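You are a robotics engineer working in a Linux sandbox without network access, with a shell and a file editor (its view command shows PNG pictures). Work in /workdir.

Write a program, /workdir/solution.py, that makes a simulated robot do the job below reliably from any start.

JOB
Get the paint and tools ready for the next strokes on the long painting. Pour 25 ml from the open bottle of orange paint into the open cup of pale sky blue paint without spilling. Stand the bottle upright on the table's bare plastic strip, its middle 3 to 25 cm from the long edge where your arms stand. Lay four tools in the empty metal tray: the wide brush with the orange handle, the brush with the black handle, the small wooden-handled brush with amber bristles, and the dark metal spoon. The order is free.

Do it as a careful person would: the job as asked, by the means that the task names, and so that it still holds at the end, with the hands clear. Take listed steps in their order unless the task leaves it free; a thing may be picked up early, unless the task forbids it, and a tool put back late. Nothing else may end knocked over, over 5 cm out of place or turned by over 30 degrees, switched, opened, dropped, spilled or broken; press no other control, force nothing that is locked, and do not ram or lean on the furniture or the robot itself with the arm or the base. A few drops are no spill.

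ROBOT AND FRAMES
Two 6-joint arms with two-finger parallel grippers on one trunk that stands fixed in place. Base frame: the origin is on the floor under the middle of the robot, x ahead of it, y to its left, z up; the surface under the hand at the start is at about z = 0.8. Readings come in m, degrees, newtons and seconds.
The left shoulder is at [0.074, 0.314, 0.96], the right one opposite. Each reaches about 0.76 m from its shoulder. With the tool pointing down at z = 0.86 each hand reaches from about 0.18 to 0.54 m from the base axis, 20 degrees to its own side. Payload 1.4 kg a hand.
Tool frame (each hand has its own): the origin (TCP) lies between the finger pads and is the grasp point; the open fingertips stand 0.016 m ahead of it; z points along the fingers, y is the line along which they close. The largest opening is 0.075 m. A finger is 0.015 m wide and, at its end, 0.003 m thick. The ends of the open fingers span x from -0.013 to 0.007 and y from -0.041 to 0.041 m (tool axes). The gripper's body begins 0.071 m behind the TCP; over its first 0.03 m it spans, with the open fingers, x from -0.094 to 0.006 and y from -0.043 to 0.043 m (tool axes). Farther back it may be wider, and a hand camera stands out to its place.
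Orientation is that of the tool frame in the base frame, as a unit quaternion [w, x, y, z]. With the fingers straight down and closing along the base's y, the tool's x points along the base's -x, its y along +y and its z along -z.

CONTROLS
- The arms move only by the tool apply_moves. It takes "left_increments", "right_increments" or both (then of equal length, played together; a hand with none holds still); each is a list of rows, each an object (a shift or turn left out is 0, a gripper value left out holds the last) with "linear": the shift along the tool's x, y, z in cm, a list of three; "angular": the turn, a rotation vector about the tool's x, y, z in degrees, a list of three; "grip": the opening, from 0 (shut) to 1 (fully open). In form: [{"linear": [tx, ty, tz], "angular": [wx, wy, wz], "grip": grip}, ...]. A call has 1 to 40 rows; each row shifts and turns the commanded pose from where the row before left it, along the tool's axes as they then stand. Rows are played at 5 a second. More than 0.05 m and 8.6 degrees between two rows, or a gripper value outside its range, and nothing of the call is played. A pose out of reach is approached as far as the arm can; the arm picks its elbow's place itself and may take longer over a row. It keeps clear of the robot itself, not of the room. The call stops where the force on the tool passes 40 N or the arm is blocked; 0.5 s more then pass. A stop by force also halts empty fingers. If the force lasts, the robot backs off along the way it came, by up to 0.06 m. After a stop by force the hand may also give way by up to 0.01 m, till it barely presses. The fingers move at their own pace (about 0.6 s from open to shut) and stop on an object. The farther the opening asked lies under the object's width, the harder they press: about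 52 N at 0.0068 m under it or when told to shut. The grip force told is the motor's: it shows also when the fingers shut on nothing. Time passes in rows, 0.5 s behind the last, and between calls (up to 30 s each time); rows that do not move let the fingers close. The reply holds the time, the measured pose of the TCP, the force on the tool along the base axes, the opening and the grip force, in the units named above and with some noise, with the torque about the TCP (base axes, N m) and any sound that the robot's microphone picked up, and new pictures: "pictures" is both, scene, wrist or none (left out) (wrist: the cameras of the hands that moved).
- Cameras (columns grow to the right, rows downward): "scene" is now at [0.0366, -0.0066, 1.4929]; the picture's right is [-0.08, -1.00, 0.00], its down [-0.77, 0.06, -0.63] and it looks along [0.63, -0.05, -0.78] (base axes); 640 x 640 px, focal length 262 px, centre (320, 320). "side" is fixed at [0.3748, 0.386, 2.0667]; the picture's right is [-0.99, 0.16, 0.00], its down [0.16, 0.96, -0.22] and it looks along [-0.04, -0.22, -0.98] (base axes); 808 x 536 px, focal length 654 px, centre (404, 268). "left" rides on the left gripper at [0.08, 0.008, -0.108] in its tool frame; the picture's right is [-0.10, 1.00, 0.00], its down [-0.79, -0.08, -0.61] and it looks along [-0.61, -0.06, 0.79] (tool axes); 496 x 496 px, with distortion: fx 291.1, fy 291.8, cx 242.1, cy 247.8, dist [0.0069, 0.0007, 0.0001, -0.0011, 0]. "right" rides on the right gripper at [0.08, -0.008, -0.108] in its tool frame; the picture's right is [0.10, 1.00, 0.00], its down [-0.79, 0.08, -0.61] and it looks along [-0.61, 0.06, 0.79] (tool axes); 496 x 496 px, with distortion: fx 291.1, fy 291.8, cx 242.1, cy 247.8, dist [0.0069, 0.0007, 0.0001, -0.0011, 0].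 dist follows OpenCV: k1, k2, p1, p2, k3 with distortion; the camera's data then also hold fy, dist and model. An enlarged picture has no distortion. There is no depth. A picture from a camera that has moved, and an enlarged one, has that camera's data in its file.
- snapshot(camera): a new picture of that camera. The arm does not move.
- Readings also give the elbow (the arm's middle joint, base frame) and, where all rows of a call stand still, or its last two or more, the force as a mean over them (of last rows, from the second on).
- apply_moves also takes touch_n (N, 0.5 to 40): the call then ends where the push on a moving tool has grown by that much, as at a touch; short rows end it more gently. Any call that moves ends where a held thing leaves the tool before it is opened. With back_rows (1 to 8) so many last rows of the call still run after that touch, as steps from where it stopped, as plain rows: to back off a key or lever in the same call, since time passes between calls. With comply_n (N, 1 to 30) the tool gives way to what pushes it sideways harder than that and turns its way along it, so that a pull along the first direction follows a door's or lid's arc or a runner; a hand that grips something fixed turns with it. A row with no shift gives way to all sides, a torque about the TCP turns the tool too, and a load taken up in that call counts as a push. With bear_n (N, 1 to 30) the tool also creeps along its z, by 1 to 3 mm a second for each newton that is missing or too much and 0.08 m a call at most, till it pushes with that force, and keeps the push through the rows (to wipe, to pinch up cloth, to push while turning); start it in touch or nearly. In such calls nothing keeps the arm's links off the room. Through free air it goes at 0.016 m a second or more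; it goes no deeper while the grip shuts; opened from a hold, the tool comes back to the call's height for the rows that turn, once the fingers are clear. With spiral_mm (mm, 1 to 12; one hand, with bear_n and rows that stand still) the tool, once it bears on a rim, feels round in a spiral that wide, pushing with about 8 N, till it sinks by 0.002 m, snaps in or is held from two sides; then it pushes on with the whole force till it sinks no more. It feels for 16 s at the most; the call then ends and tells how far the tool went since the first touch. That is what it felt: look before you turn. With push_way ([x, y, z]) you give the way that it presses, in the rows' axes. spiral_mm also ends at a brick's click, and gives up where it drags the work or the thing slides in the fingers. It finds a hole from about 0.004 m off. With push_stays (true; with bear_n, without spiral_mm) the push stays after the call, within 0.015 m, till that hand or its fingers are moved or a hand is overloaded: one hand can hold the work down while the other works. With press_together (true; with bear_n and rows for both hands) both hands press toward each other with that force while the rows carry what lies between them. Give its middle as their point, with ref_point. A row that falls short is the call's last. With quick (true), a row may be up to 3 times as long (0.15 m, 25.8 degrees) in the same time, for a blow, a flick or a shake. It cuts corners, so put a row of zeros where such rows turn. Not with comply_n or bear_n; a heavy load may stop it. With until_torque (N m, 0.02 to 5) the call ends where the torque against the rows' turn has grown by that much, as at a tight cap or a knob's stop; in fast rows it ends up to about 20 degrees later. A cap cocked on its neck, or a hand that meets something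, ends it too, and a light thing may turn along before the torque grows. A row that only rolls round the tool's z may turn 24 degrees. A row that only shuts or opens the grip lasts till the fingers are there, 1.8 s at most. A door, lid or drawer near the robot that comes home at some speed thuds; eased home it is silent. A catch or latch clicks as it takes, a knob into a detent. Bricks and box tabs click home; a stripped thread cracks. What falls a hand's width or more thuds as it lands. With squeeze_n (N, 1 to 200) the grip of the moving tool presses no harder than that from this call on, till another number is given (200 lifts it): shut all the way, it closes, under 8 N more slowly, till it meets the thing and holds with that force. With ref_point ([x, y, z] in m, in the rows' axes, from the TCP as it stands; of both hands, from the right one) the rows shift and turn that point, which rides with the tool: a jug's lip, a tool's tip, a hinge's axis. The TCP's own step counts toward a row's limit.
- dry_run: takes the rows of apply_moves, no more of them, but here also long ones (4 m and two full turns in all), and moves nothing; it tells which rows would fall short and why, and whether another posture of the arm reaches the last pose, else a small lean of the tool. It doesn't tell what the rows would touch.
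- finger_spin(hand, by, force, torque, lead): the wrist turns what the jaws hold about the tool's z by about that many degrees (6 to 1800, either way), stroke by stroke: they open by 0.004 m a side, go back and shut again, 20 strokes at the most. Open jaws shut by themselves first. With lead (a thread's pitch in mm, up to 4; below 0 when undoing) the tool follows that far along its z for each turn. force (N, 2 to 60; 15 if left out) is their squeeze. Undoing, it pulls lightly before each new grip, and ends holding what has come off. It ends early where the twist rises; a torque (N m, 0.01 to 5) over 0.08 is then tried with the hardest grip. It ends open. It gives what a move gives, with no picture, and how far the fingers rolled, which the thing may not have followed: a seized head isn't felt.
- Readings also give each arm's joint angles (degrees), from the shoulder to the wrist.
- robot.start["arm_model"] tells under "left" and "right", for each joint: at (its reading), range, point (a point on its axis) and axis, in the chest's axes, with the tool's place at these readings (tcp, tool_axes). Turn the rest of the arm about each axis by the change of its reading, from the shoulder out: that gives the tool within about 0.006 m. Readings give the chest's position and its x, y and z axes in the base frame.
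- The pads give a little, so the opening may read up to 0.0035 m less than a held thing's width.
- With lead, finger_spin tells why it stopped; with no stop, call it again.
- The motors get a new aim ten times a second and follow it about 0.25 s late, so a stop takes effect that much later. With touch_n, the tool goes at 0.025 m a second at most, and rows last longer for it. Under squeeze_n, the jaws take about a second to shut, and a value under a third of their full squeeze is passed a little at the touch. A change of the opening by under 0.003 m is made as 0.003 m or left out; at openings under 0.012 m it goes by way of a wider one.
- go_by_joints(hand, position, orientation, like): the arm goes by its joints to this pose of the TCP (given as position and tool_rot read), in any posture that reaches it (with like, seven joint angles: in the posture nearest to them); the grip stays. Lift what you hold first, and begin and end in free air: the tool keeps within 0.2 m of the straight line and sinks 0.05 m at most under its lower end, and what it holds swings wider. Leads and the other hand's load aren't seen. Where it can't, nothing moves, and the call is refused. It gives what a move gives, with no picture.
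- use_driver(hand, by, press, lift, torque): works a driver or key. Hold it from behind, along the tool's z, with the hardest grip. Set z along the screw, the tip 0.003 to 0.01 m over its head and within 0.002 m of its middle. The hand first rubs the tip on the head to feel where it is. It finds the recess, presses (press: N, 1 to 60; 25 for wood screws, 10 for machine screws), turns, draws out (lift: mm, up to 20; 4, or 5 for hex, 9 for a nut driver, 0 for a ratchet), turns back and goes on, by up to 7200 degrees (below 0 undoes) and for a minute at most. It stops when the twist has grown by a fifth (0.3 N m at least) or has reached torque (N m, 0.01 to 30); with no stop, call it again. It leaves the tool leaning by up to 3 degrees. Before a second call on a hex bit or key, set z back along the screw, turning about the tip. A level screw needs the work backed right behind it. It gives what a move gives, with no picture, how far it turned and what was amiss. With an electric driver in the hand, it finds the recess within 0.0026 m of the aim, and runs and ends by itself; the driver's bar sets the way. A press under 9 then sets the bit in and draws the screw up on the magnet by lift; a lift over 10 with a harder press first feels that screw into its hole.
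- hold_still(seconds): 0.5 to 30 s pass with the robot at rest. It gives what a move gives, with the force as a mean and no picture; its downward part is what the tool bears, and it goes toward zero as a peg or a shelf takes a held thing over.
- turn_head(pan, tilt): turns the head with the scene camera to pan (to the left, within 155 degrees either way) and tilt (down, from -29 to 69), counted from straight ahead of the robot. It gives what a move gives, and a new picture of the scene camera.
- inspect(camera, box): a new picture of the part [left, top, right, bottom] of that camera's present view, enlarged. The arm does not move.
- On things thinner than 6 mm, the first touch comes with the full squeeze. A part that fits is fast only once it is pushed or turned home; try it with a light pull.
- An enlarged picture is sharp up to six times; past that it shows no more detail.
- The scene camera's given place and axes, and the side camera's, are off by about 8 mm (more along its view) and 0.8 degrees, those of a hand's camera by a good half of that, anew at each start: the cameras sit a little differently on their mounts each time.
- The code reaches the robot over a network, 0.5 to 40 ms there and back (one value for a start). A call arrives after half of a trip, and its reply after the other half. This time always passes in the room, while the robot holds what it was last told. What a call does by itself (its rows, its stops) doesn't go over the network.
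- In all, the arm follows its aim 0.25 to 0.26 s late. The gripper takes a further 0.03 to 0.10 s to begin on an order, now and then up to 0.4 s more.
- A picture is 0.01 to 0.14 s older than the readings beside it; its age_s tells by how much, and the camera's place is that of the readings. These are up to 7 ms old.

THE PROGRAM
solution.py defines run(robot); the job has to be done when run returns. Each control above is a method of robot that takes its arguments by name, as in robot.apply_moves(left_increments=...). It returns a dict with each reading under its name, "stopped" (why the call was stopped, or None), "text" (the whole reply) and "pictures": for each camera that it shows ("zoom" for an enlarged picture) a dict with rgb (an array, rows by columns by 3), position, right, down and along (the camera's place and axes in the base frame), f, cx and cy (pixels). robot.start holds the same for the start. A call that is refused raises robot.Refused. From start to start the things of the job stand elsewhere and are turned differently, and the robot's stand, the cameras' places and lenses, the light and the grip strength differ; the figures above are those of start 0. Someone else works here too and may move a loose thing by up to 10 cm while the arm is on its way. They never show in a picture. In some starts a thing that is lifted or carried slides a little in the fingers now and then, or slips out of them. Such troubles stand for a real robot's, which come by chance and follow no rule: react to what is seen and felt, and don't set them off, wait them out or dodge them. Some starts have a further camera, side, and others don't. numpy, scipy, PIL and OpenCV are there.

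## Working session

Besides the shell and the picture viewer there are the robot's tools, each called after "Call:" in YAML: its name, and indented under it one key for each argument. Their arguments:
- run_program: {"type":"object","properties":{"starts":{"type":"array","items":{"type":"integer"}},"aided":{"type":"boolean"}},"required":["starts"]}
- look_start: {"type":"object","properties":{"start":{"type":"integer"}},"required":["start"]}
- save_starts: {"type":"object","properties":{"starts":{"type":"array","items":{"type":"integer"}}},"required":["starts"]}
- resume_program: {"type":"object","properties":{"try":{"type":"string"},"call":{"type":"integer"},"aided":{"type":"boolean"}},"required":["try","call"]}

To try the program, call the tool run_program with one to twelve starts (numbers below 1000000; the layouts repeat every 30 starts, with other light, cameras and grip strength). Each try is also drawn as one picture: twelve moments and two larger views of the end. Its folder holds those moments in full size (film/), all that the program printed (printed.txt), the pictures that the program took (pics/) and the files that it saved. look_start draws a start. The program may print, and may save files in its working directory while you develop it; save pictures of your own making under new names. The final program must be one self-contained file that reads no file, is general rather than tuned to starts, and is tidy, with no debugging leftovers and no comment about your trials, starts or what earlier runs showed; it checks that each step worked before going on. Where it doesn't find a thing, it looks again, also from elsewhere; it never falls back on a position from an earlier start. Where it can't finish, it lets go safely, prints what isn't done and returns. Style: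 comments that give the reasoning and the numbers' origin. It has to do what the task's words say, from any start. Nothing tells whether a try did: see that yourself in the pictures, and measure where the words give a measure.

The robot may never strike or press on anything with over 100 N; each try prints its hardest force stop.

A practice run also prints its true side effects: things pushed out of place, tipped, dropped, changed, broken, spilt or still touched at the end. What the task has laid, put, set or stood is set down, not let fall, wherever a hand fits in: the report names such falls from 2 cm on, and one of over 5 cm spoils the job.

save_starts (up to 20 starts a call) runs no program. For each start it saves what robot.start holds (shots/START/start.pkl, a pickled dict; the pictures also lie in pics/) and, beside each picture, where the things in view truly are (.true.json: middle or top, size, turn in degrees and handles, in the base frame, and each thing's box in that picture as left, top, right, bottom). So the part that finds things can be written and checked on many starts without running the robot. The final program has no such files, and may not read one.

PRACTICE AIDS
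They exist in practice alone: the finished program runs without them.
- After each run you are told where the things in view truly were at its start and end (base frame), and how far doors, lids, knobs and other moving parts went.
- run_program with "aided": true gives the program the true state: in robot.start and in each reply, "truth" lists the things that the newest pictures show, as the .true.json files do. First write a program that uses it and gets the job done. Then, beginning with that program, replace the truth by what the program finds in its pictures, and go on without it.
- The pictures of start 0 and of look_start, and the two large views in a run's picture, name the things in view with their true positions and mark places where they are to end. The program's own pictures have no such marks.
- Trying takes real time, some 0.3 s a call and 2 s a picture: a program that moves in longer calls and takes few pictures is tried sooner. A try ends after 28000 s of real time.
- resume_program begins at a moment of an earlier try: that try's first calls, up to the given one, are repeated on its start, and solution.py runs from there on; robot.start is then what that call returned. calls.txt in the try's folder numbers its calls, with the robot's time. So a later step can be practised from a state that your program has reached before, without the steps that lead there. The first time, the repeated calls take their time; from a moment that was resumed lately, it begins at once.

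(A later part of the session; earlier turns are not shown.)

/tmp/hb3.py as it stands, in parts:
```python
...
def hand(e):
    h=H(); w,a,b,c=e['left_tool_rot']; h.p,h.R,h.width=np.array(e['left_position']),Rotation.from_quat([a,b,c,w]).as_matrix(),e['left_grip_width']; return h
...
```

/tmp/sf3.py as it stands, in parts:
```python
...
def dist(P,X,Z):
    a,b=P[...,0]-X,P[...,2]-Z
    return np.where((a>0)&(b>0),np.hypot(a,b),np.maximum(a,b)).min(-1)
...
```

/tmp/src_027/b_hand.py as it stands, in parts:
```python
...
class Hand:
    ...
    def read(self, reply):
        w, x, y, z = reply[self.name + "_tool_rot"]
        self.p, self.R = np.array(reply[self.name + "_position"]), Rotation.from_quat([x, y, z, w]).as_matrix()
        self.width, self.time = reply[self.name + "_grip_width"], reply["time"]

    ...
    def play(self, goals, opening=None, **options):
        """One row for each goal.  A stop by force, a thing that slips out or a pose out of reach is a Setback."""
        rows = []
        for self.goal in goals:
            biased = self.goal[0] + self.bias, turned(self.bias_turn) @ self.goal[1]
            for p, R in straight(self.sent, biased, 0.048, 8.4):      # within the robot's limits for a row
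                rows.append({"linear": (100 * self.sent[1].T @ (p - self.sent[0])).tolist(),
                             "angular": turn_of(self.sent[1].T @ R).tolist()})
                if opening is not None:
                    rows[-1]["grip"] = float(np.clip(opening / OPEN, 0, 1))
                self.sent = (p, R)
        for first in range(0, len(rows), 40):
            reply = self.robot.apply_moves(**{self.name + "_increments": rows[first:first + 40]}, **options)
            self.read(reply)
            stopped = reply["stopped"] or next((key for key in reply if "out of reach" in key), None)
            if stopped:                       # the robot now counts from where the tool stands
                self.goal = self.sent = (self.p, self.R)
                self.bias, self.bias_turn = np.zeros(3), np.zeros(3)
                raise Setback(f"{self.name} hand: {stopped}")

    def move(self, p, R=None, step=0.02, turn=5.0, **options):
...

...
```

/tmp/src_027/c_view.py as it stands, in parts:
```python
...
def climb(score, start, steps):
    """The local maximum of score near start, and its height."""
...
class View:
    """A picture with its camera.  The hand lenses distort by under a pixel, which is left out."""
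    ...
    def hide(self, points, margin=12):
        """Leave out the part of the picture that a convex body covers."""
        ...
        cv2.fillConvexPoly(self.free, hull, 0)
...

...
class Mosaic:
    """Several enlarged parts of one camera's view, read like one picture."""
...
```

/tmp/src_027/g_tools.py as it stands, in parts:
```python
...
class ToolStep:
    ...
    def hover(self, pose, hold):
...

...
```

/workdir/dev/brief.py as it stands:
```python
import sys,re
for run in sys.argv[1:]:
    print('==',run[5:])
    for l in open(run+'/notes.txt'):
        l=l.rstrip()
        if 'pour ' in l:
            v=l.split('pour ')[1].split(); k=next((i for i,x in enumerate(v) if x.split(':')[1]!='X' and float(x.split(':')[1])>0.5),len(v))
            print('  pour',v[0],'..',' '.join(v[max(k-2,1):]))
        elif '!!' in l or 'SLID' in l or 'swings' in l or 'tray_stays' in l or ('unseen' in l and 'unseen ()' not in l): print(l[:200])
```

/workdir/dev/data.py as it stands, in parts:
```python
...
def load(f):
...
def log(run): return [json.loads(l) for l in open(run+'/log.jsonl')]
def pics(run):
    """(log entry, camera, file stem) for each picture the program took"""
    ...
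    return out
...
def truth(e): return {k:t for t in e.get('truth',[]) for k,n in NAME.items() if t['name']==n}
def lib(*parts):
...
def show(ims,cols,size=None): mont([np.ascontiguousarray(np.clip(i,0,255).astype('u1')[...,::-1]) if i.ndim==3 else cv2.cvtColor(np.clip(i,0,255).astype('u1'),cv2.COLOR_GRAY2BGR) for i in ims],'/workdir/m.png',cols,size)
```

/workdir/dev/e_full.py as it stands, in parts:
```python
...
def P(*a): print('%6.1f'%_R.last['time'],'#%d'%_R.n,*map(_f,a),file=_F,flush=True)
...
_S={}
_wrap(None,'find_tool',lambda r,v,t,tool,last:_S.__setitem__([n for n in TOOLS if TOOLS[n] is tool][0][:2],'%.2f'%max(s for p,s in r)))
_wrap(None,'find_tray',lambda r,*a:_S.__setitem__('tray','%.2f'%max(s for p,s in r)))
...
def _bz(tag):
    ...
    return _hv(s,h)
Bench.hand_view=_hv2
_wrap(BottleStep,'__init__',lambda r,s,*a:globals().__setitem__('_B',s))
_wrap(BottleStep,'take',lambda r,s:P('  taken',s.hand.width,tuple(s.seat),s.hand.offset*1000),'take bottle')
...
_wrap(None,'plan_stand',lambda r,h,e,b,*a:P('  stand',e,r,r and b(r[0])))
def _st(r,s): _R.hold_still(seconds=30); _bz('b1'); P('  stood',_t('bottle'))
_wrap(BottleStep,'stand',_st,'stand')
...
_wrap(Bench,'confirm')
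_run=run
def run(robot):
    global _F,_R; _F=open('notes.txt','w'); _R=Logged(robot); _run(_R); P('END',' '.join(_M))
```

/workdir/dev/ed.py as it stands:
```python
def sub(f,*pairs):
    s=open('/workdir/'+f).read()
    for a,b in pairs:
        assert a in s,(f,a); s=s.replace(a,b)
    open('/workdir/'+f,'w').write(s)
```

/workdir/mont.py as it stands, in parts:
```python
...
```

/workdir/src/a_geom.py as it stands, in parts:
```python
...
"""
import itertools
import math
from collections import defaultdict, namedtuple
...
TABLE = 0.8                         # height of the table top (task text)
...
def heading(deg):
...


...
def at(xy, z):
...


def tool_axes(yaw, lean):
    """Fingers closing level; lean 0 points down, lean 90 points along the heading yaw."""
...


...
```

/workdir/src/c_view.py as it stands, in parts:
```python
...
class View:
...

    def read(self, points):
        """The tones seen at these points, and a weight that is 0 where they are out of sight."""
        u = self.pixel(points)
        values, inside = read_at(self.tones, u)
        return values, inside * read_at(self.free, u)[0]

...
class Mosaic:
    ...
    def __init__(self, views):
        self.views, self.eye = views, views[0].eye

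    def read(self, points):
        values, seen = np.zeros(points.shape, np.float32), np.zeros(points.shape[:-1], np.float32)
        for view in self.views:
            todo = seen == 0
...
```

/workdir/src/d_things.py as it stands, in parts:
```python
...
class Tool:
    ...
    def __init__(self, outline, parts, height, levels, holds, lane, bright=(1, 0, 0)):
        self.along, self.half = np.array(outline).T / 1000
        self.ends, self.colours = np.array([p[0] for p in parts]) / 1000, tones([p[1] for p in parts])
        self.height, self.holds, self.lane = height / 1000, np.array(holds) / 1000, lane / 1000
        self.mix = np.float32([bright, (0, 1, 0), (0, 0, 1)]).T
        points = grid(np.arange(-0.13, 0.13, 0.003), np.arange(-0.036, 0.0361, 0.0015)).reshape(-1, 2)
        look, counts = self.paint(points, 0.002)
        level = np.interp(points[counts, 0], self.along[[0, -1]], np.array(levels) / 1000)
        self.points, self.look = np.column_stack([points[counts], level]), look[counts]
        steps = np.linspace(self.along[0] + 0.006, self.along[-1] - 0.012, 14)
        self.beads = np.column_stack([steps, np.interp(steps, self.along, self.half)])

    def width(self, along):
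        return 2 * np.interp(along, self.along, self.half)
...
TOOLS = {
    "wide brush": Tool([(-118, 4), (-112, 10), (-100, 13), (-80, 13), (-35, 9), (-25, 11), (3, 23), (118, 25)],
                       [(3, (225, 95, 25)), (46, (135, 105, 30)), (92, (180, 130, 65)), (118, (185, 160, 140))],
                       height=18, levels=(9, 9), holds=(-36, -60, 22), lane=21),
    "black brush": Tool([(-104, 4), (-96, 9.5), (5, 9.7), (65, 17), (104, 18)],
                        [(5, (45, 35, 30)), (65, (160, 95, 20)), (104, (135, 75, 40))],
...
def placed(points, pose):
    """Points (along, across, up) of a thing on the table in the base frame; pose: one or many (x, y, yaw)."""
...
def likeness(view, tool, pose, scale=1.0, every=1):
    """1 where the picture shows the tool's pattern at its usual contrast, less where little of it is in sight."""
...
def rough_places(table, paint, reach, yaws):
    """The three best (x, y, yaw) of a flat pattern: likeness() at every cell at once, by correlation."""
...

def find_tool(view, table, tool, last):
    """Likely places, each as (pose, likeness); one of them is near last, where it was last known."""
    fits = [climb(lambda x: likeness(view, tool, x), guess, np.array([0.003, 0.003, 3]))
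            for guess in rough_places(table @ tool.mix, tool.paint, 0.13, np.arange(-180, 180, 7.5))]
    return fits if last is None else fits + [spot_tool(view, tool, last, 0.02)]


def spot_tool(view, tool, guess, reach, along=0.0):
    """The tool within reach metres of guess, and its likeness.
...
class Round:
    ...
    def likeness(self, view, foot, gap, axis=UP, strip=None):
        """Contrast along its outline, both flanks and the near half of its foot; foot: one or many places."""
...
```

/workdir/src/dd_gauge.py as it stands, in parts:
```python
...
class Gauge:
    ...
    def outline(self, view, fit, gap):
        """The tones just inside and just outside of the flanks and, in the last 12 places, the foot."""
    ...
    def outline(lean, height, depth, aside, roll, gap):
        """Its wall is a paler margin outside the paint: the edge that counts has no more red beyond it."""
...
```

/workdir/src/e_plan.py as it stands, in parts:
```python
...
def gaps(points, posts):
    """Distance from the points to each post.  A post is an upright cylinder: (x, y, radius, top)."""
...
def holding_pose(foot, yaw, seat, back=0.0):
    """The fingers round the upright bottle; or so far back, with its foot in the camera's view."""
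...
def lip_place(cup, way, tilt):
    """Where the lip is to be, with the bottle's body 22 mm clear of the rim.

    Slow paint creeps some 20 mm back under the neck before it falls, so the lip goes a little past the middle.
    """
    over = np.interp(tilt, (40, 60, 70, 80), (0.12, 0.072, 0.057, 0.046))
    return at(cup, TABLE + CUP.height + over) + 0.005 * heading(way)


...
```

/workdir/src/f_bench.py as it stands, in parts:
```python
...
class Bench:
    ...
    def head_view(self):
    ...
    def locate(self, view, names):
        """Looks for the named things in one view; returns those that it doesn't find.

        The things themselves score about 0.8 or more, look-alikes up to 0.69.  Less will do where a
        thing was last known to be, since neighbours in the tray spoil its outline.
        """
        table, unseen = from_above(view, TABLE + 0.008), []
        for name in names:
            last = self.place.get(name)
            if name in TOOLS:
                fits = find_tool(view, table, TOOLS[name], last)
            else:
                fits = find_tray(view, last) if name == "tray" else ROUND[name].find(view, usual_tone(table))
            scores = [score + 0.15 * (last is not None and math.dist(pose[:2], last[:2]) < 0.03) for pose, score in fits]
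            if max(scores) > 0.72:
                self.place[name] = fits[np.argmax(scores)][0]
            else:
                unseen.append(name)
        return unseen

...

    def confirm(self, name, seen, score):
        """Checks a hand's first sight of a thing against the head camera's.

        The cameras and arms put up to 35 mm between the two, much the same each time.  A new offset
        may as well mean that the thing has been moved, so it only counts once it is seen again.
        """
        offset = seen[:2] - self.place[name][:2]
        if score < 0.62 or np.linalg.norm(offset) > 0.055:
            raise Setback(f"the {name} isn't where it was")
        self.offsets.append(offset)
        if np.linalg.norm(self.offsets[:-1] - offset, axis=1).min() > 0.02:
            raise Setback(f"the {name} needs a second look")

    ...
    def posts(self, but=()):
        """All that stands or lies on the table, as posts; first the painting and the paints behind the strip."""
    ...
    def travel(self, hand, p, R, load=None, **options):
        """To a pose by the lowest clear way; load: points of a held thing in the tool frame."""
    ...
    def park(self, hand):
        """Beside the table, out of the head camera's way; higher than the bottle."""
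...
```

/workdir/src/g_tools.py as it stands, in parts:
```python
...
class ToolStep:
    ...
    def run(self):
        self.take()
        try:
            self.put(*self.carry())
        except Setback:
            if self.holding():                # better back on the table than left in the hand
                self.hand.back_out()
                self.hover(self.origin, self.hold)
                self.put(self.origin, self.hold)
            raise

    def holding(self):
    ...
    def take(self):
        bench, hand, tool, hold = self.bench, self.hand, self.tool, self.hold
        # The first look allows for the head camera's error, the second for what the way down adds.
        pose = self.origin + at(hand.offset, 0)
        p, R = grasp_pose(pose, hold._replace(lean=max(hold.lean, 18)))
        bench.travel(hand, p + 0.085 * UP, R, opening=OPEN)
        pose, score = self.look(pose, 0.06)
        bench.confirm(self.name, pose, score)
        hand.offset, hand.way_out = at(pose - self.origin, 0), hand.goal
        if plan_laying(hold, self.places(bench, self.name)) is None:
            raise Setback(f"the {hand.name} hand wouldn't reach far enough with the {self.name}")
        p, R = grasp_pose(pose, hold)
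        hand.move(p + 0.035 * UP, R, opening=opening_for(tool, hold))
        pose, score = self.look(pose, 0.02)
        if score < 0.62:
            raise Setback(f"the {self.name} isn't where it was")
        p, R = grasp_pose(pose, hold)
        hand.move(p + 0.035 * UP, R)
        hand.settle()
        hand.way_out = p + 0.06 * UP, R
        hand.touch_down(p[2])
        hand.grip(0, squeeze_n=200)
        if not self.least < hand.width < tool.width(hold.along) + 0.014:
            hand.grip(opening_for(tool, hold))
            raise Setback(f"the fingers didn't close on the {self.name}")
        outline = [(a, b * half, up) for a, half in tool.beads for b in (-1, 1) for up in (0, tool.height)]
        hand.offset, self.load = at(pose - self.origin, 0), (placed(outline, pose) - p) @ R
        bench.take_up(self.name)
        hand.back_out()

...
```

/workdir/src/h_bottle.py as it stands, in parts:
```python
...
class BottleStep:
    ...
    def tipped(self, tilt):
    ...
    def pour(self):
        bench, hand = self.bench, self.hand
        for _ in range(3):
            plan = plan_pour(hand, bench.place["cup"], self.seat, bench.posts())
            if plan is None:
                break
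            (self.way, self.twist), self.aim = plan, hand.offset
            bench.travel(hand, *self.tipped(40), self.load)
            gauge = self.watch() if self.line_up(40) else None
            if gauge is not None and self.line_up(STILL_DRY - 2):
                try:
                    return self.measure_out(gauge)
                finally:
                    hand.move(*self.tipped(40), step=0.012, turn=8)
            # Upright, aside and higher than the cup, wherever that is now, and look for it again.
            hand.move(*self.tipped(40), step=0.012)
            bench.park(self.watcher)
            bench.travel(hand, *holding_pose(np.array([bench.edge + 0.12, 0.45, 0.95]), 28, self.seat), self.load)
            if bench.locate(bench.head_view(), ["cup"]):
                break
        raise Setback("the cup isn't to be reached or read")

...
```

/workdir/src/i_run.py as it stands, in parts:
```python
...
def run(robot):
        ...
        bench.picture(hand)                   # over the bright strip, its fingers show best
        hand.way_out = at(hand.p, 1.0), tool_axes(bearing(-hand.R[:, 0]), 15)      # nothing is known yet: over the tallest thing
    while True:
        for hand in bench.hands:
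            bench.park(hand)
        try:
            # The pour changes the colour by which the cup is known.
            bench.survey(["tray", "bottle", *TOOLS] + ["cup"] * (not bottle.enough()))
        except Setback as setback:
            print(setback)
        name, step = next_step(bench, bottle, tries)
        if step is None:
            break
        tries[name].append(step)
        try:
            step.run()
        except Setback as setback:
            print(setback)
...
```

```bash
cd /workdir && ./py - <<'E'
from ed import sub
sub('src/b_hand.py',("""            reply = self.robot.apply_moves(**{self.name + "_increments": rows[first:first + 40]}, **options)
""","""            try:
                reply = self.robot.apply_moves(**{self.name + "_increments": rows[first:first + 40]}, **options)
            except self.robot.Refused as refusal:         # it may have moved all the same
                reply = {**self.robot.hold_still(seconds=0.5), "stopped": str(refusal)}
"""))
sub('src/i_run.py',("        except Setback as setback:\n","        except (Setback, robot.Refused) as setback:\n"))
sub('src/e_plan.py',("(0.12, 0.072, 0.057, 0.046)","(0.14, 0.072, 0.057, 0.046)"))
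s=open('dev/e_full.py').read()
open('dev/e_move.py','w').write(s.replace("_run=run\n",'''
_ns=next_step; _done=set(); _rng=None
def _shift(p):
    d=heading(_rng.uniform(0,360))[:2]*_rng.uniform(0.03,0.1); q=np.array(p,float); q[:2]+=d; return q
def next_step(bench,bottle,tries):
    global _rng
    _rng=_rng or np.random.default_rng(int(bench.edge*1e5+bench.place['tray'][0]*1e6))
    name,step=_ns(bench,bottle,tries)
    if name in ('bottle','spoon','small brush') and name not in _done:
        old=bench.place[name]
        for _ in range(6):
            bench.place[name]=_shift(old)
            if gaps(at(bench.place[name],TABLE)[None],bench.posts(but=[name])).min()<0.04 or bench.place[name][0]<bench.edge+0.04: continue
            n2,s2=_ns(bench,bottle,tries)
            if n2==name: _done.add(name); P('!! FAKE',name,bench.place[name]-old); return n2,s2
        bench.place[name]=old
    if name=='bottle' and 'cup' not in _done:
        old=bench.place['cup']
        for _ in range(50):
            bench.place['cup']=_shift(old)
            if gaps(at(bench.place['cup'],TABLE)[None],bench.posts(but=['cup'])).min()>0.07 and bench.edge+0.06<bench.place['cup'][0]<old[0]+0.02: _done.add('cup'); P('!! FAKE cup',bench.place['cup']-old); break
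        else: bench.place['cup']=old
    if name=='black brush' and 'tray' not in _done:
        _done.add('tray'); old=bench.place['tray']; bench.place['tray']=old+(0,-0.06,0); P('!! FAKE tray'); ts=tray_stays
        def once(*a): globals()['tray_stays']=ts; return False
        globals()['tray_stays']=once
    return name,step
_run=run
''').replace("_R.hold_still(seconds=30); _bz('b1'); ",""))
open('dev/e_full.py','w').write(s.replace("_R.hold_still(seconds=30); _bz('b1'); ","").replace("Bench.hand_view=_hv2\n",""))
E
sed -i 's/^Bench.hand_view=_hv2$//' dev/e_move.py; ./build e_move
```

```text
(no output)
```

Call:
run_program:
  starts: [46,47,50,51]
  aided: true

```text
start 46: the program ran to its end; ended at 520 s after 545 calls; force stops 0; side effects: none; picture: runs/040_start46/film.png
truly, at the start (base frame, m): orange squeeze bottle middle [0.443, 0.424, 0.879], turned 55.0 degrees; sky blue paint cup middle [0.52, 0.26, 0.847], turned -90.0 degrees; bare front strip top [0.41, 0.131, 0.8], turned -90.0 degrees; wide orange brush middle [0.421, 0.165, 0.809], turned 0.0 degrees; metal drip tray middle [0.425, -0.08, 0.811], turned 0.0 degrees; black mop brush middle [0.421, 0.086, 0.81], turned 0.0 degrees; small amber brush middle [0.363, -0.25, 0.804], turned -17.0 degrees; old spoon middle [0.332, 0.231, 0.803], turned 6.0 degrees; orange nozzle tip middle [0.4, 0.55, 0.851], turned -90.0 degrees; orange nozzle cap middle [0.4, 0.55, 0.826], turned -90.0 degrees; sky blue cup lid middle [0.48, 0.65, 0.803], turned -90.0 degrees; canvas riser middle [0.73, -0.142, 0.83], turned -76.0 degrees; aqua cup lid middle [0.673, 0.663, 0.886], turned 10.0 degrees; aqua paint cup middle [0.673, 0.663, 0.843], turned 10.0 degrees
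truly, at the end (base frame, m): orange squeeze bottle middle [0.407, 0.096, 0.879], turned 14.0 degrees; sky blue paint cup middle [0.52, 0.26, 0.847], turned -90.0 degrees; bare front strip top [0.41, 0.131, 0.8], turned -90.0 degrees; wide orange brush middle [0.435, -0.064, 0.814], turned 0.0 degrees; metal drip tray middle [0.429, -0.081, 0.811], turned 0.0 degrees; black mop brush middle [0.446, -0.108, 0.815], turned -11.0 degrees; small amber brush middle [0.394, -0.141, 0.808], turned 1.0 degrees; old spoon middle [0.387, -0.026, 0.807], turned 0.0 degrees; orange nozzle cap middle [0.4, 0.55, 0.826], turned -90.0 degrees; sky blue cup lid middle [0.48, 0.65, 0.803], turned -90.0 degrees
truly, parts that move: spray trigger turns from 0 (shut) to 20 (open) degrees: -0 at the start, -0 to -0 on the way, -0 at the end; teal nozzle tip turns from 0 (shut) to 130 (open) degrees: -0 at the start, -0 to -0 on the way, -0 at the end; mint flip top turns from 0 (shut) to 130 (open) degrees: -0 at the start, -0 to -0 on the way, -0 at the end
the tray isn't to be reached or seen
the small brush isn't where it was
the spoon needs a second look
the bottle needs a second look
Poured 25.5 ml.

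start 47: the simulator could not run this start; take another

start 50: the program ran to its end; ended at 509 s after 489 calls; force stops 0; side effects: none; picture: runs/040_start50/film.png
truly, at the start (base frame, m): orange squeeze bottle middle [0.384, 0.457, 0.879], turned -10.0 degrees; sky blue paint cup middle [0.52, 0.26, 0.847], turned -90.0 degrees; bare front strip top [0.41, 0.131, 0.8], turned -90.0 degrees; wide orange brush middle [0.421, 0.165, 0.809], turned 0.0 degrees; metal drip tray middle [0.424, -0.098, 0.811], turned -88.0 degrees; black mop brush middle [0.346, 0.098, 0.81], turned -176.0 degrees; small amber brush middle [0.488, -0.355, 0.804], turned -47.0 degrees; old spoon middle [0.336, 0.295, 0.803], turned -21.0 degrees; orange nozzle tip middle [0.4, 0.55, 0.851], turned -90.0 degrees; orange nozzle cap middle [0.4, 0.55, 0.826], turned -90.0 degrees; sky blue cup lid middle [0.48, 0.65, 0.803], turned -90.0 degrees; canvas riser middle [0.73, -0.142, 0.83], turned -76.0 degrees; aqua cup lid middle [0.673, 0.663, 0.886], turned 10.0 degrees; aqua paint cup middle [0.673, 0.663, 0.843], turned 10.0 degrees
truly, at the end (base frame, m): orange squeeze bottle middle [0.382, 0.135, 0.879], turned -113.0 degrees; sky blue paint cup middle [0.52, 0.26, 0.847], turned -90.0 degrees; bare front strip top [0.41, 0.131, 0.8], turned -90.0 degrees; wide orange brush middle [0.404, -0.104, 0.813], turned -87.0 degrees; metal drip tray middle [0.425, -0.098, 0.811], turned -88.0 degrees; black mop brush middle [0.464, -0.096, 0.814], turned -86.0 degrees; small amber brush middle [0.503, -0.078, 0.808], turned 94.0 degrees; old spoon middle [0.361, -0.11, 0.807], turned -87.0 degrees; orange nozzle cap middle [0.4, 0.55, 0.826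], turned -90.0 degrees; sky blue cup lid middle [0.48, 0.65, 0.803], turned -90.0 degrees
truly, parts that move: spray trigger turns from 0 (shut) to 20 (open) degrees: -0 at the start, -0 to -0 on the way, -0 at the end; teal nozzle tip turns from 0 (shut) to 130 (open) degrees: -0 at the start, -0 to -0 on the way, -0 at the end
the wide brush needs a second look
the tray isn't to be reached or seen
the small brush isn't where it was
the spoon needs a second look
the bottle isn't where it was
Poured 24.7 ml.

start 51: the program ran to its end; ended at 458 s after 450 calls; force stops 0; side effects: none; picture: runs/040_start51/film.png
truly, at the start (base frame, m): orange squeeze bottle middle [0.523, 0.407, 0.879], turned -26.0 degrees; sky blue paint cup middle [0.527, 0.295, 0.847], turned 152.0 degrees; bare front strip top [0.41, 0.131, 0.8], turned -90.0 degrees; wide orange brush middle [0.421, 0.165, 0.809], turned 0.0 degrees; metal drip tray middle [0.407, -0.085, 0.811], turned -177.0 degrees; black mop brush middle [0.421, 0.086, 0.81], turned 0.0 degrees; small amber brush middle [0.441, -0.312, 0.804], turned -141.0 degrees; old spoon middle [0.343, 0.307, 0.803], turned -162.0 degrees; orange nozzle tip middle [0.4, 0.55, 0.851], turned -90.0 degrees; orange nozzle cap middle [0.4, 0.55, 0.826], turned -90.0 degrees; sky blue cup lid middle [0.48, 0.65, 0.803], turned -90.0 degrees; canvas riser middle [0.73, -0.142, 0.83], turned -76.0 degrees; aqua cup lid middle [0.673, 0.663, 0.886], turned 10.0 degrees; aqua paint cup middle [0.673, 0.663, 0.843], turned 10.0 degrees
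truly, at the end (base frame, m): orange squeeze bottle middle [0.386, 0.121, 0.879], turned -90.0 degrees; sky blue paint cup middle [0.527, 0.295, 0.847], turned 152.0 degrees; bare front strip top [0.41, 0.131, 0.8], turned -90.0 degrees; wide orange brush middle [0.404, -0.066, 0.813], turned 5.0 degrees; metal drip tray middle [0.407, -0.083, 0.811], turned -178.0 degrees; black mop brush middle [0.42, -0.11, 0.814], turned 6.0 degrees; small amber brush middle [0.442, -0.147, 0.808], turned -175.0 degrees; old spoon middle [0.355, -0.027, 0.807], turned -176.0 degrees; orange nozzle cap middle [0.4, 0.55, 0.826], turned -90.0 degrees; sky blue cup lid middle [0.48, 0.65, 0.803], turned -90.0 degrees
truly, parts that move: spray trigger turns from 0 (shut) to 20 (open) degrees: -0 at the start, -0 to -0 on the way, -0 at the end; teal nozzle tip turns from 0 (shut) to 130 (open) degrees: -0 at the start, -0 to -0 on the way, -0 at the end
the tray isn't to be reached or seen
the small brush isn't where it was
the spoon isn't where it was
the bottle isn't where it was
Poured 24.0 ml.
```

```bash
cd /workdir; ./py dev/brief.py runs/040_*
```

```text
== 040_start46
  60.5 #52 !! FAKE tray
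 102.8 #87 locate tray.47 wi.69 sm.53 sp.87 unseen (tray small brush) cap [0.394 0.548]
 102.8 #87   !! carry the tray isn't to be reached or seen
 130.9 #111 !! FAKE small brush [ 0.075 -0.029  0.   ]
 142.8 #114   !! confirm the small brush isn't where it was
 142.8 #114   !! take the small brush isn't where it was
 146.4 #118 !! FAKE spoon [-0.023  0.032  0.   ]
 156.8 #120   !! confirm the spoon needs a second look
 156.8 #120   !! take the spoon needs a second look
 262.3 #222 locate tray.93 bo.89 wi.85 bl.84 sm.56 sp.87 cup.87 unseen (small brush) cap [0.394 0.548]
 271.1 #227 locate sm.55 unseen (small brush) cap [0.394 0.548]
 318.1 #277 locate tray.93 bo.89 wi.86 bl.84 sm.54 sp.83 cup.89 unseen (small brush) cap [0.394 0.548]
 326.7 #282 locate sm.53 unseen (small brush) cap [0.398 0.548]
 330.4 #287 !! FAKE bottle [0.041 0.02 ]
 334.9 #290   !! confirm the bottle needs a second look
 334.9 #290   !! take the bottle needs a second look
 334.9 #290   !! run the bottle needs a second look
 337.9 #294 locate tray.94 bo.90 wi.86 bl.84 sm.54 sp.82 cup.85 unseen (small brush) cap [0.398 0.548]
 346.7 #299 locate sm.52 unseen (small brush) cap [0.394 0.548]
 350.3 #304 !! FAKE cup [-0.005  0.039]
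  pour 54.0:0.0 .. 73.2:0.0 73.8:0.0 74.4:2.3 75.0:1.7 75.6:0.8 76.2:0.8 76.8:0.0 77.4:0.8 78.0:0.4 78.6:0.4 79.2:0.0 79.8:0.4 80.4:0.8 81.0:0.8 81.6:0.8 82.2:0.8 82.8:-0.8 83.4:0.8 84.0:2.3 84.6:4.2 85.0:6.4 85.1:8.7 85.0:11.0 84.6:12.6 84.4:13.7 84.5:15.3 84.6:16.5 84.8:18.0 84.8:19.6 84.7:20.4 84.6:21.5 84.6:21.9 84.6:22.3 84.7:23.5
  pour 69.7:25.5 .. 69.7:25.5 69.7:25.5
 503.7 #531   swings 66/82/8/9 67/82/6/9 67/83/5/8 67/82/5/9 68/83/4/8 68/83/5/8 68/82/5/8 68/83/4/8 67/82/5/8 66/82/6/8 67/82/6/8 68/83/4/8 67/83/5/9 69/83/3/8 67/83/5/9 68/83/5/9 66/82/6/8 66/82/6/8
 507.9 #535 locate tray.94 bo.75 wi.86 bl.84 sm.52 sp.82 unseen (small brush) cap [0.394 0.548]
 516.3 #540 locate sm.53 unseen (small brush) cap [0.394 0.544]
== 040_start50
  23.2 #13   !! confirm the wide brush needs a second look
  23.2 #13   !! take the wide brush needs a second look
  27.2 #17 !! FAKE tray
  70.9 #49 locate tray.45 wi.61 sm.93 sp.90 unseen (tray) cap [0.386 0.528]
  70.9 #49   !! carry the tray isn't to be reached or seen
  96.0 #69 !! FAKE small brush [-0.093 -0.014  0.   ]
 107.6 #72   !! confirm the small brush isn't where it was
 107.6 #72   !! take the small brush isn't where it was
 110.5 #76 !! FAKE spoon [0.027 0.028 0.   ]
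 122.6 #78   !! confirm the spoon needs a second look
 122.6 #78   !! take the spoon needs a second look
 344.5 #270 !! FAKE bottle [-0.041 -0.027]
 355.0 #272   !! confirm the bottle isn't where it was
 355.0 #272   !! take the bottle isn't where it was
 355.0 #272   !! run the bottle isn't where it was
 359.8 #276 !! FAKE cup [-0.022  0.026]
  pour 54.0:0.0 .. 74.4:0.4 75.0:0.4 75.6:0.7 76.2:0.4 76.8:0.4 77.4:0.0 78.0:0.0 78.6:2.2 79.2:1.1 79.8:0.7 80.4:2.2 81.0:2.9 81.6:6.3 81.8:8.9 81.7:10.7 81.2:12.2 81.0:13.3 81.0:14.9 81.1:16.4 81.1:17.9 81.0:19.4 80.8:20.5 80.6:20.9 80.6:21.7 80.7:22.4 80.8:24.0
  pour 65.8:25.1 .. 65.8:24.7 65.8:24.7
 504.8 #485   swings 65/82/6/7 67/88/4/7 67/88/5/8 69/82/3/8 67/88/4/8 68/88/4/8 68/88/4/8 68/88/4/8 68/88/4/8 68/87/3/8 68/88/4/8 68/88/4/8 67/88/4/8 68/88/4/8 68/87/4/8 68/87/4/8 68/87/4/8 68/87/4/8
== 040_start51
  63.7 #58 !! FAKE tray
 103.9 #91 locate tray.48 wi.77 sm.55 sp.89 unseen (tray small brush) cap [0.406 0.54 ]
 103.9 #91   !! carry the tray isn't to be reached or seen
 130.7 #114 !! FAKE small brush [0.089 0.034 0.   ]
 143.6 #117   !! confirm the small brush isn't where it was
 143.6 #117   !! take the small brush isn't where it was
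 148.1 #121 !! FAKE spoon [0.037 0.052 0.   ]
 158.8 #124   !! confirm the spoon isn't where it was
 158.8 #124   !! take the spoon isn't where it was
 312.0 #271 !! FAKE bottle [0.09  0.033]
 322.7 #275   !! confirm the bottle isn't where it was
 322.7 #275   !! take the bottle isn't where it was
 322.7 #275   !! run the bottle isn't where it was
 326.1 #279 !! FAKE cup [ 0.014 -0.031]
  pour 54.0:0.0 .. 61.5:0.0 63.0:0.4 64.5:0.6 66.0:0.4 66.6:0.4 67.2:0.4 67.8:0.4 68.4:0.4 69.0:0.4 69.6:0.4 70.2:0.4 70.8:3.1 71.3:2.7 71.9:-0.4 72.5:2.3 73.1:3.1 73.6:3.8 73.9:5.0 74.3:6.1 74.5:8.1 74.6:9.2 74.7:11.4 74.6:12.4 74.6:13.9 74.6:14.3 74.8:14.7 75.3:16.7 75.6:17.4 75.8:17.8 76.0:19.8 76.1:21.8
  pour 61.1:24.2 .. 61.1:24.0 61.1:23.8
 453.6 #446   swings 74/86/-4/7 73/86/-3/8 72/87/-3/8 72/87/-3/8 73/86/-3/8 72/86/-3/7 72/89/-3/8 73/87/-4/8 74/86/-4/8 72/89/-3/8 72/89/-3/8 72/89/-3/8 72/89/-2/8 73/86/-4/8 72/89/-2/8 74/85/-4/8 72/
```

```bash
cd /workdir && ./py - <<'E'
from data import *
ims=[]
for r,n in (('runs/040_start46',85),('runs/040_start50',47),('runs/040_start46',533),('runs/040_start46',535)):
    P=[x for x in pics(r) if x[0]['n']==n]; ims.append(cv2.resize(load(P[0][2])['rgb'],(480,400),interpolation=cv2.INTER_AREA))
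show(ims,4)
E
tail -5 runs/040_start46/notes.txt | cut -c1-150
```

```text
 507.9 #535 locate tray.94 bo.75 wi.86 bl.84 sm.52 sp.82 unseen (small brush) cap [0.394 0.548]
 516.3 #540 locate sm.53 unseen (small brush) cap [0.394 0.544]
 520.1 #545 locate sm.58 unseen () cap [0.394 0.544]
 520.1 #545 NEXT None  None 
 520.1 #545 END 
```

View /workdir/m.png

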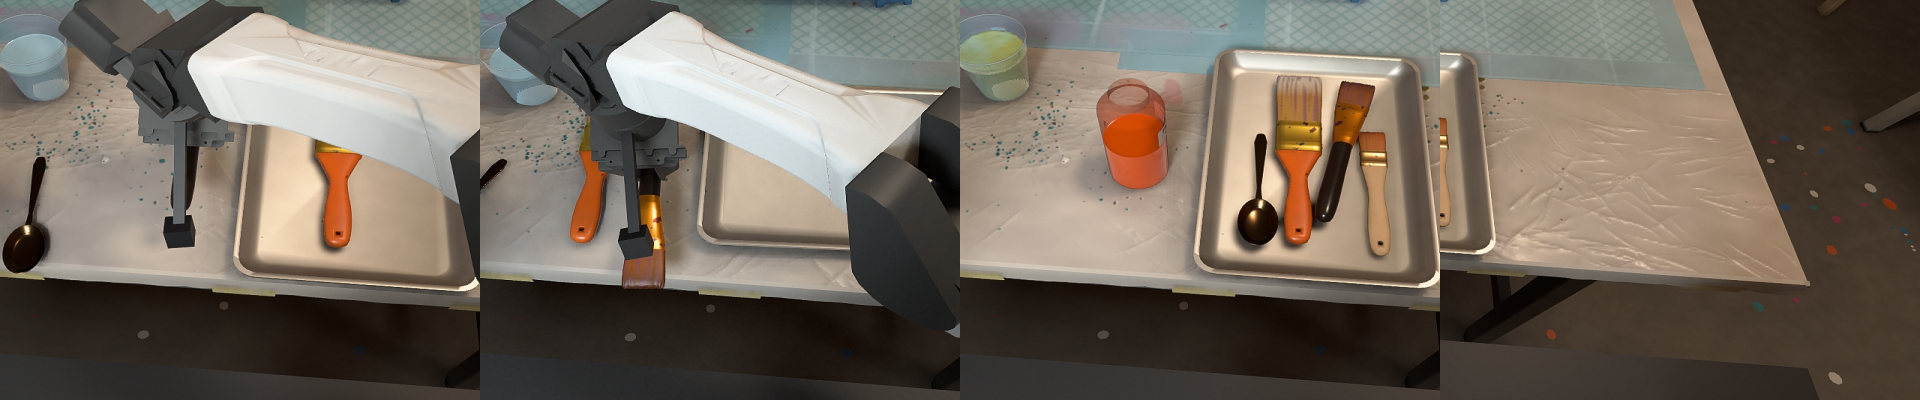

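```bash
cd /workdir && for r in runs/027_* runs/029_* runs/040_*; do echo -n "${r:5} "; grep 'locate tray' $r/notes.txt | tail -1 | cut -c13-75; done
```

```text
027_start27 locate tray.87 bo.89 wi.88 bl.84 sm.89 sp.80 unseen () cap [0.4
027_start38 locate tray.87 bo.84 wi.70 bl.83 sm.86 sp.66 unseen () cap [0.3
027_start40 locate tray.91 bo.85 wi.88 bl.88 sm.85 sp.84 unseen () cap [0.4
027_start41 locate tray.97 bo.82 wi.86 bl.88 sm.85 sp.76 unseen () cap [0.3
027_start42 locate tray.97 bo.84 wi.84 bl.88 sm.85 sp.78 unseen () cap [0.3
027_start43 locate tray.96 bo.89 wi.86 bl.79 sm.93 sp.78 unseen () cap [0.3
027_start44 locate tray.95 bo.77 wi.85 bl.86 sm.76 sp.59 unseen () cap [0.4
027_start48 locate tray.92 bo.83 wi.82 bl.74 sm.62 sp.62 unseen () cap [0.4
029_start27 locate tray.88 bo.88 wi.89 bl.87 sm.89 sp.86 unseen () cap [0.4
029_start38 locate tray.87 bo.80 wi.73 bl.84 sm.68 sp.81 unseen () cap [0.3
029_start40 locate tray.91 bo.85 wi.85 bl.88 sm.85 sp.70 unseen () cap [0.4
029_start42 locate tray.96 bo.69 wi.88 bl.88 sm.85 sp.86 unseen () cap [0.3
029_start43 locate tray.96 bo.85 wi.86 bl.79 sm.93 sp.88 unseen () cap [0.3
029_start45 locate tray.90 bo.87 wi.78 bl.89 sm.83 sp.67 unseen () cap [0.3
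040_start46 locate tray.94 bo.75 wi.86 bl.84 sm.52 sp.82 unseen (small brus
040_start50 locate tray.97 bo.85 wi.81 bl.70 sm.90 sp.85 unseen () cap [0.3
040_start51 locate tray.98 bo.84 wi.73 bl.86 sm.88 sp.70 unseen () cap [0.4
```

```bash
cd /workdir && ./py - <<'E'
from ed import sub
sub('src/a_geom.py',("import itertools\n","import copy\nimport itertools\n"))
sub('src/c_view.py',("""    def read(self, points):
        \"\"\"The tones seen""","""    def without(self, bodies):
        view = copy.copy(self)
        view.free = self.free.copy()
        for points in bodies:
            view.hide(points, margin=3)
        return view

    def read(self, points):
        \"\"\"The tones seen"""),
("""        self.views, self.eye = views, views[0].eye
""","""        self.views, self.eye = views, views[0].eye

    def without(self, bodies):
        return Mosaic([view.without(bodies) for view in self.views])
"""))
sub('src/d_things.py',("""        self.beads = np.column_stack([steps, np.interp(steps, self.along, self.half)])
""","""        self.beads = np.column_stack([steps, np.interp(steps, self.along, self.half)])
        self.shell = [(a, b * half, up) for a, half in zip(self.along, self.half) for b in (-1, 1) for up in (0, self.height)]
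"""),
('''def find_tool(view, table, tool, last):
    """Likely places, each as (pose, likeness); one of them is near last, where it was last known."""
    fits = [climb(lambda x: likeness(view, tool, x), guess, np.array([0.003, 0.003, 3]))
            for guess in rough_places(table @ tool.mix, tool.paint, 0.13, np.arange(-180, 180, 7.5))]
    return fits if last is None else fits + [spot_tool(view, tool, last, 0.02)]
''','''def find_tool(view, table, tool, last, others):
    """Likely places, each as (pose, likeness).

    One is near last, where it was last known; there the other tools, which would spoil its outline, are left out.
    """
    fits = [climb(lambda x: likeness(view, tool, x), guess, np.array([0.003, 0.003, 3]))
            for guess in rough_places(table @ tool.mix, tool.paint, 0.13, np.arange(-180, 180, 7.5))]
    return fits if last is None else fits + [spot_tool(view.without(others), tool, last, 0.02)]
'''))
sub('src/f_bench.py',("""                fits = find_tool(view, table, TOOLS[name], last)
""","""                others = [placed(TOOLS[other].shell, self.place[other]) for other in TOOLS.keys() & self.place.keys() - {name}]
                fits = find_tool(view, table, TOOLS[name], last, others)
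"""),
("""        The things themselves score about 0.8 or more, look-alikes up to 0.69.  Less will do where a
        thing was last known to be, since neighbours in the tray spoil its outline.
""","""        The things themselves score about 0.8 or more, look-alikes up to 0.69.  Less will do where a
        thing was last known to be.
"""),
("""    def confirm(self, name, seen, score):""","""    def look_again(self, hand, lean, load, names):
        \"\"\"As locate, with a hand and its load held aside and higher than all that may have been moved.\"\"\"
        self.travel(hand, np.array([self.edge + 0.11, 0.45 * hand.side, 1.03]), tool_axes(28 * hand.side, lean), load)
        self.view = self.head_view()
        return self.locate(self.view, names)

    def confirm(self, name, seen, score):"""))
sub('src/g_tools.py',("""        outline = [(a, b * half, up) for a, half in tool.beads for b in (-1, 1) for up in (0, tool.height)]
        hand.offset, self.load = at(pose - self.origin, 0), (placed(outline, pose) - p) @ R
""","""        outline = [(a, b * half, up) for a, half in tool.beads for b in (-1, 1) for up in (0, tool.height)]
        hand.offset, self.load = at(pose - self.origin, 0), (placed(outline, pose) - p) @ R
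"""),
("""            self.hover(self.origin, self.hold)
            bench.view = bench.head_view()
            if "tray" in bench.locate(bench.view, ["tray", *(name for name in TOOLS if name in bench.place)]):
""","""            if "tray" in bench.look_again(self.hand, 15, self.load, ["tray", *(name for name in TOOLS if name in bench.place)]):
"""))
sub('src/h_bottle.py',("""            # Upright, aside and higher than the cup, wherever that is now, and look for it again.
            hand.move(*self.tipped(40), step=0.012)
            bench.park(self.watcher)
            bench.travel(hand, *holding_pose(np.array([bench.edge + 0.12, 0.45, 0.95]), 28, self.seat), self.load)
            if bench.locate(bench.head_view(), ["cup"]):
""","""            hand.move(*self.tipped(40), step=0.012)
            bench.park(self.watcher)
            if bench.look_again(hand, self.seat.lean, self.load, ["cup"]):
"""))
for f in ('dev/e_full.py','dev/e_move.py'): sub(f,("lambda r,v,t,tool,last:","lambda r,v,t,tool,*a:"))
E
cat > /tmp/m1.py <<'E'
from data import *
globals().update(lib())
K={'wide brush':'wide','black brush':'black','small brush':'small','spoon':'spoon'}
rng=np.random.default_rng(0)
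for run in sorted(glob.glob('runs/02[479]*')+glob.glob('runs/040*')):
    if not os.path.exists(run+'/log.jsonl'): continue
    P=[x for x in pics(run) if x[0]['tag']=='survey' and x[1]=='zoom']
    L={e['n']:e for e in log(run)}
    k=max(i for i,x in enumerate(P) if L[x[0]['n']-1]['m']=='apply_moves' or x[0]['n']<12 and i%3==0); P=P[k:k+3]
    view=Mosaic([View(load(x[2])) for x in P]); T={}
    for x in P: T.update(truth(x[0]))
    if not all(v in T for v in K.values()): continue
    pose={n:spot_tool(view,TOOLS[n],np.array([*T[k]['centre'][:2],T[k]['yaw']]),0.025) for n,k in K.items()}
    o=[]
    for n in K:
        oth=[placed(TOOLS[m].shell,pose[m][0]) for m in K if m!=n]; p,s=spot_tool(view.without(oth),TOOLS[n],pose[n][0],0.02)
        o.append('%s %.2f>%.2f (%.0f)'%(n[:2],pose[n][1],s,1e3*math.dist(p[:2],pose[n][0][:2])))
    print(run[5:],*o)
E
./py /tmp/m1.py
```

```text
024_start25 wi 0.87>0.87 (0) bl 0.86>0.86 (0) sm 0.91>0.91 (0) sp 0.33>0.33 (0)
024_start27 wi 0.90>0.90 (2) bl 0.88>0.89 (0) sm 0.82>0.85 (0) sp 0.27>0.28 (0)
024_start31 wi 0.87>0.88 (0) bl 0.89>0.89 (0) sm 0.77>0.89 (5) sp 0.25>0.41 (18)
024_start33 wi 0.87>0.87 (0) bl 0.88>0.88 (1) sm 0.87>0.87 (0) sp 0.36>0.36 (1)
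024_start35 wi 0.90>0.88 (0) bl 0.88>0.89 (0) sm 0.67>0.90 (4) sp 0.41>0.39 (8)
024_start38 wi 0.78>0.78 (0) bl 0.90>0.90 (0) sm 0.89>0.90 (1) sp 0.29>0.29 (11)
024_start48 wi 0.79>0.83 (1) bl 0.74>0.79 (0) sm 0.73>0.87 (1) sp 0.36>0.50 (4)
024_start49 wi 0.78>0.81 (0) bl 0.72>0.75 (1) sm 0.85>0.91 (4) sp 0.25>0.31 (19)
027_start27 wi 0.88>0.93 (0) bl 0.84>0.89 (0) sm 0.89>0.89 (0) sp 0.44>0.37 (0)
027_start38 wi 0.70>0.84 (1) bl 0.83>0.89 (0) sm 0.86>0.90 (1) sp 0.24>0.33 (22)
027_start40 wi 0.88>0.89 (0) bl 0.88>0.88 (0) sm 0.85>0.85 (0) sp 0.38>0.37 (6)
027_start41 wi 0.86>0.81 (0) bl 0.88>0.89 (0) sm 0.85>0.85 (0) sp 0.58>0.39 (23)
027_start42 wi 0.84>0.86 (1) bl 0.88>0.88 (0) sm 0.85>0.85 (0) sp 0.27>0.26 (0)
027_start43 wi 0.86>0.89 (0) bl 0.79>0.79 (0) sm 0.93>0.93 (0) sp 0.29>0.27 (10)
027_start44 wi 0.85>0.85 (0) bl 0.86>0.87 (0) sm 0.75>0.87 (2) sp 0.27>0.25 (3)
027_start48 wi 0.82>0.84 (1) bl 0.74>0.76 (0) sm 0.62>0.86 (2) sp 0.45>0.56 (9)
029_start27 wi 0.89>0.93 (1) bl 0.87>0.88 (0) sm 0.89>0.89 (0) sp 0.44>0.30 (8)
029_start38 wi 0.73>0.84 (1) bl 0.84>0.88 (0) sm 0.68>0.82 (3) sp 0.25>0.26 (1)
029_start40 wi 0.85>0.85 (0) bl 0.88>0.88 (0) sm 0.85>0.86 (1) sp 0.25>0.25 (1)
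029_start42 wi 0.88>0.83 (1) bl 0.88>0.88 (0) sm 0.85>0.85 (0) sp 0.56>0.40 (22)
029_start43 wi 0.86>0.88 (0) bl 0.79>0.79 (1) sm 0.93>0.93 (0) sp 0.31>0.30 (20)
029_start45 wi 0.78>0.78 (0) bl 0.89>0.89 (0) sm 0.83>0.83 (0) sp 0.21>0.31 (9)
040_start46 wi 0.86>0.89 (0) bl 0.84>0.88 (1) sm 0.56>0.92 (12) sp 0.20>0.51 (21)
040_start50 wi 0.81>0.82 (0) bl 0.70>0.70 (0) sm 0.90>0.90 (1) sp 0.36>0.38 (5)
040_start51 wi 0.73>0.81 (1) bl 0.86>0.88 (0) sm 0.88>0.88 (0) sp 0.27>0.28 (2)
```

```bash
cd /workdir && sed -i "s/T\[k\]\['yaw'\]\]/T[k]['yaw']+180*(k=='spoon')]/" /tmp/m1.py && ./py /tmp/m1.py | awk '{print $1,$11,$12,$13}' | tr '\n' ';'; ./py - <<'E'
from data import *
ims=[]
for r in ('runs/029_start42','runs/040_start46','runs/027_start44','runs/029_start45'):
    P=[x for x in pics(r) if x[0]['tag']=='survey' and x[1]=='zoom']; ims.append(cv2.resize(load(P[-3][2])['rgb'],(480,400),interpolation=cv2.INTER_AREA))
show(ims,4)
E
```

```text
024_start25 sp 0.86>0.86 (0);024_start27 sp 0.87>0.87 (0);024_start31 sp 0.90>0.90 (0);024_start33 sp 0.87>0.87 (0);024_start35 sp 0.86>0.86 (0);024_start38 sp 0.70>0.85 (1);024_start48 sp 0.72>0.87 (0);024_start49 sp 0.73>0.84 (1);027_start27 sp 0.87>0.87 (0);027_start38 sp 0.84>0.84 (0);027_start40 sp 0.90>0.90 (0);027_start41 sp 0.82>0.85 (0);027_start42 sp 0.84>0.84 (0);027_start43 sp 0.88>0.88 (0);027_start44 sp 0.72>0.84 (1);027_start48 sp 0.63>0.87 (1);029_start27 sp 0.86>0.86 (0);029_start38 sp 0.81>0.84 (0);029_start40 sp 0.70>0.85 (1);029_start42 sp 0.86>0.85 (0);029_start43 sp 0.88>0.88 (0);029_start45 sp 0.67>0.85 (2);040_start46 sp 0.82>0.85 (1);040_start50 sp 0.85>0.84 (0);040_start51 sp 0.70>0.87 (2);
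```

View /workdir/m.png

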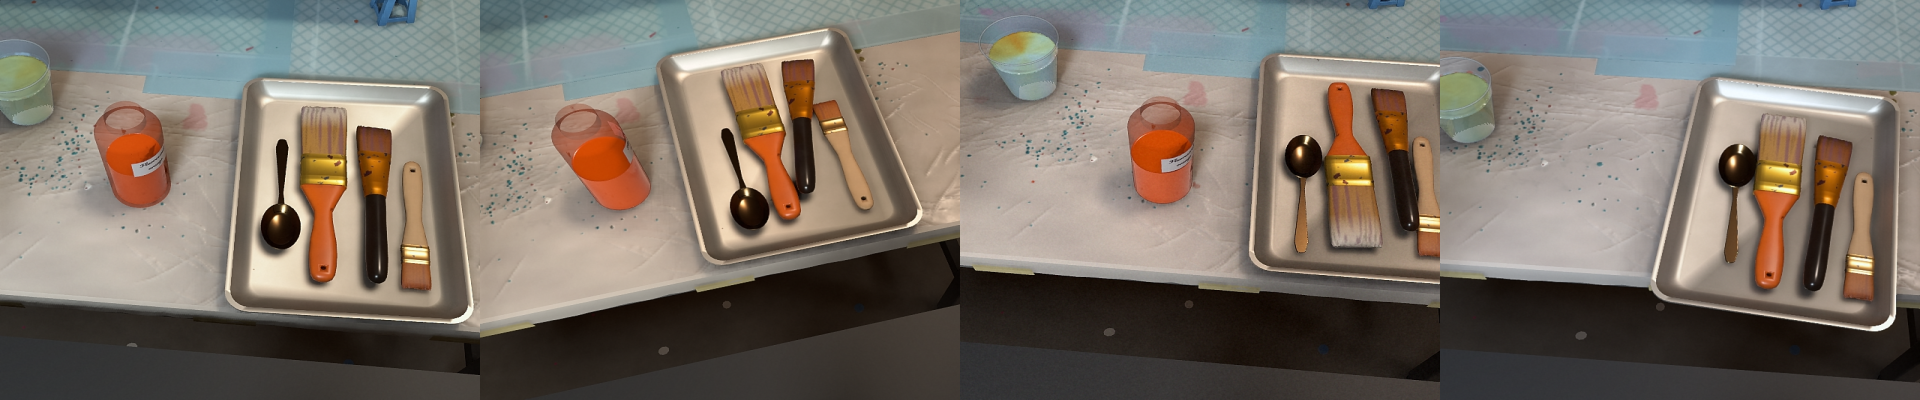

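```bash
cd /workdir && ./py - <<'E'
from ed import sub
sub('src/d_things.py',("""        self.shell = [(a, b * half, up) for a, half in zip(self.along, self.half) for b in (-1, 1) for up in (0, self.height)]
""","""        self.shell = [(a, side * self.width(a) / 2, up) for a in np.linspace(*self.along[[0, -1]], 16)
                      for side in (-1, 1) for up in (0, self.height)]
"""))
sub('src/g_tools.py',("""        outline = [(a, b * half, up) for a, half in tool.beads for b in (-1, 1) for up in (0, tool.height)]
        hand.offset, self.load = at(pose - self.origin, 0), (placed(outline, pose) - p) @ R
""","""        hand.offset, self.load = at(pose - self.origin, 0), (placed(tool.shell, pose) - p) @ R
"""))
E
./build e_move; cp -r src /tmp/src_041
```

```text
(no output)
```

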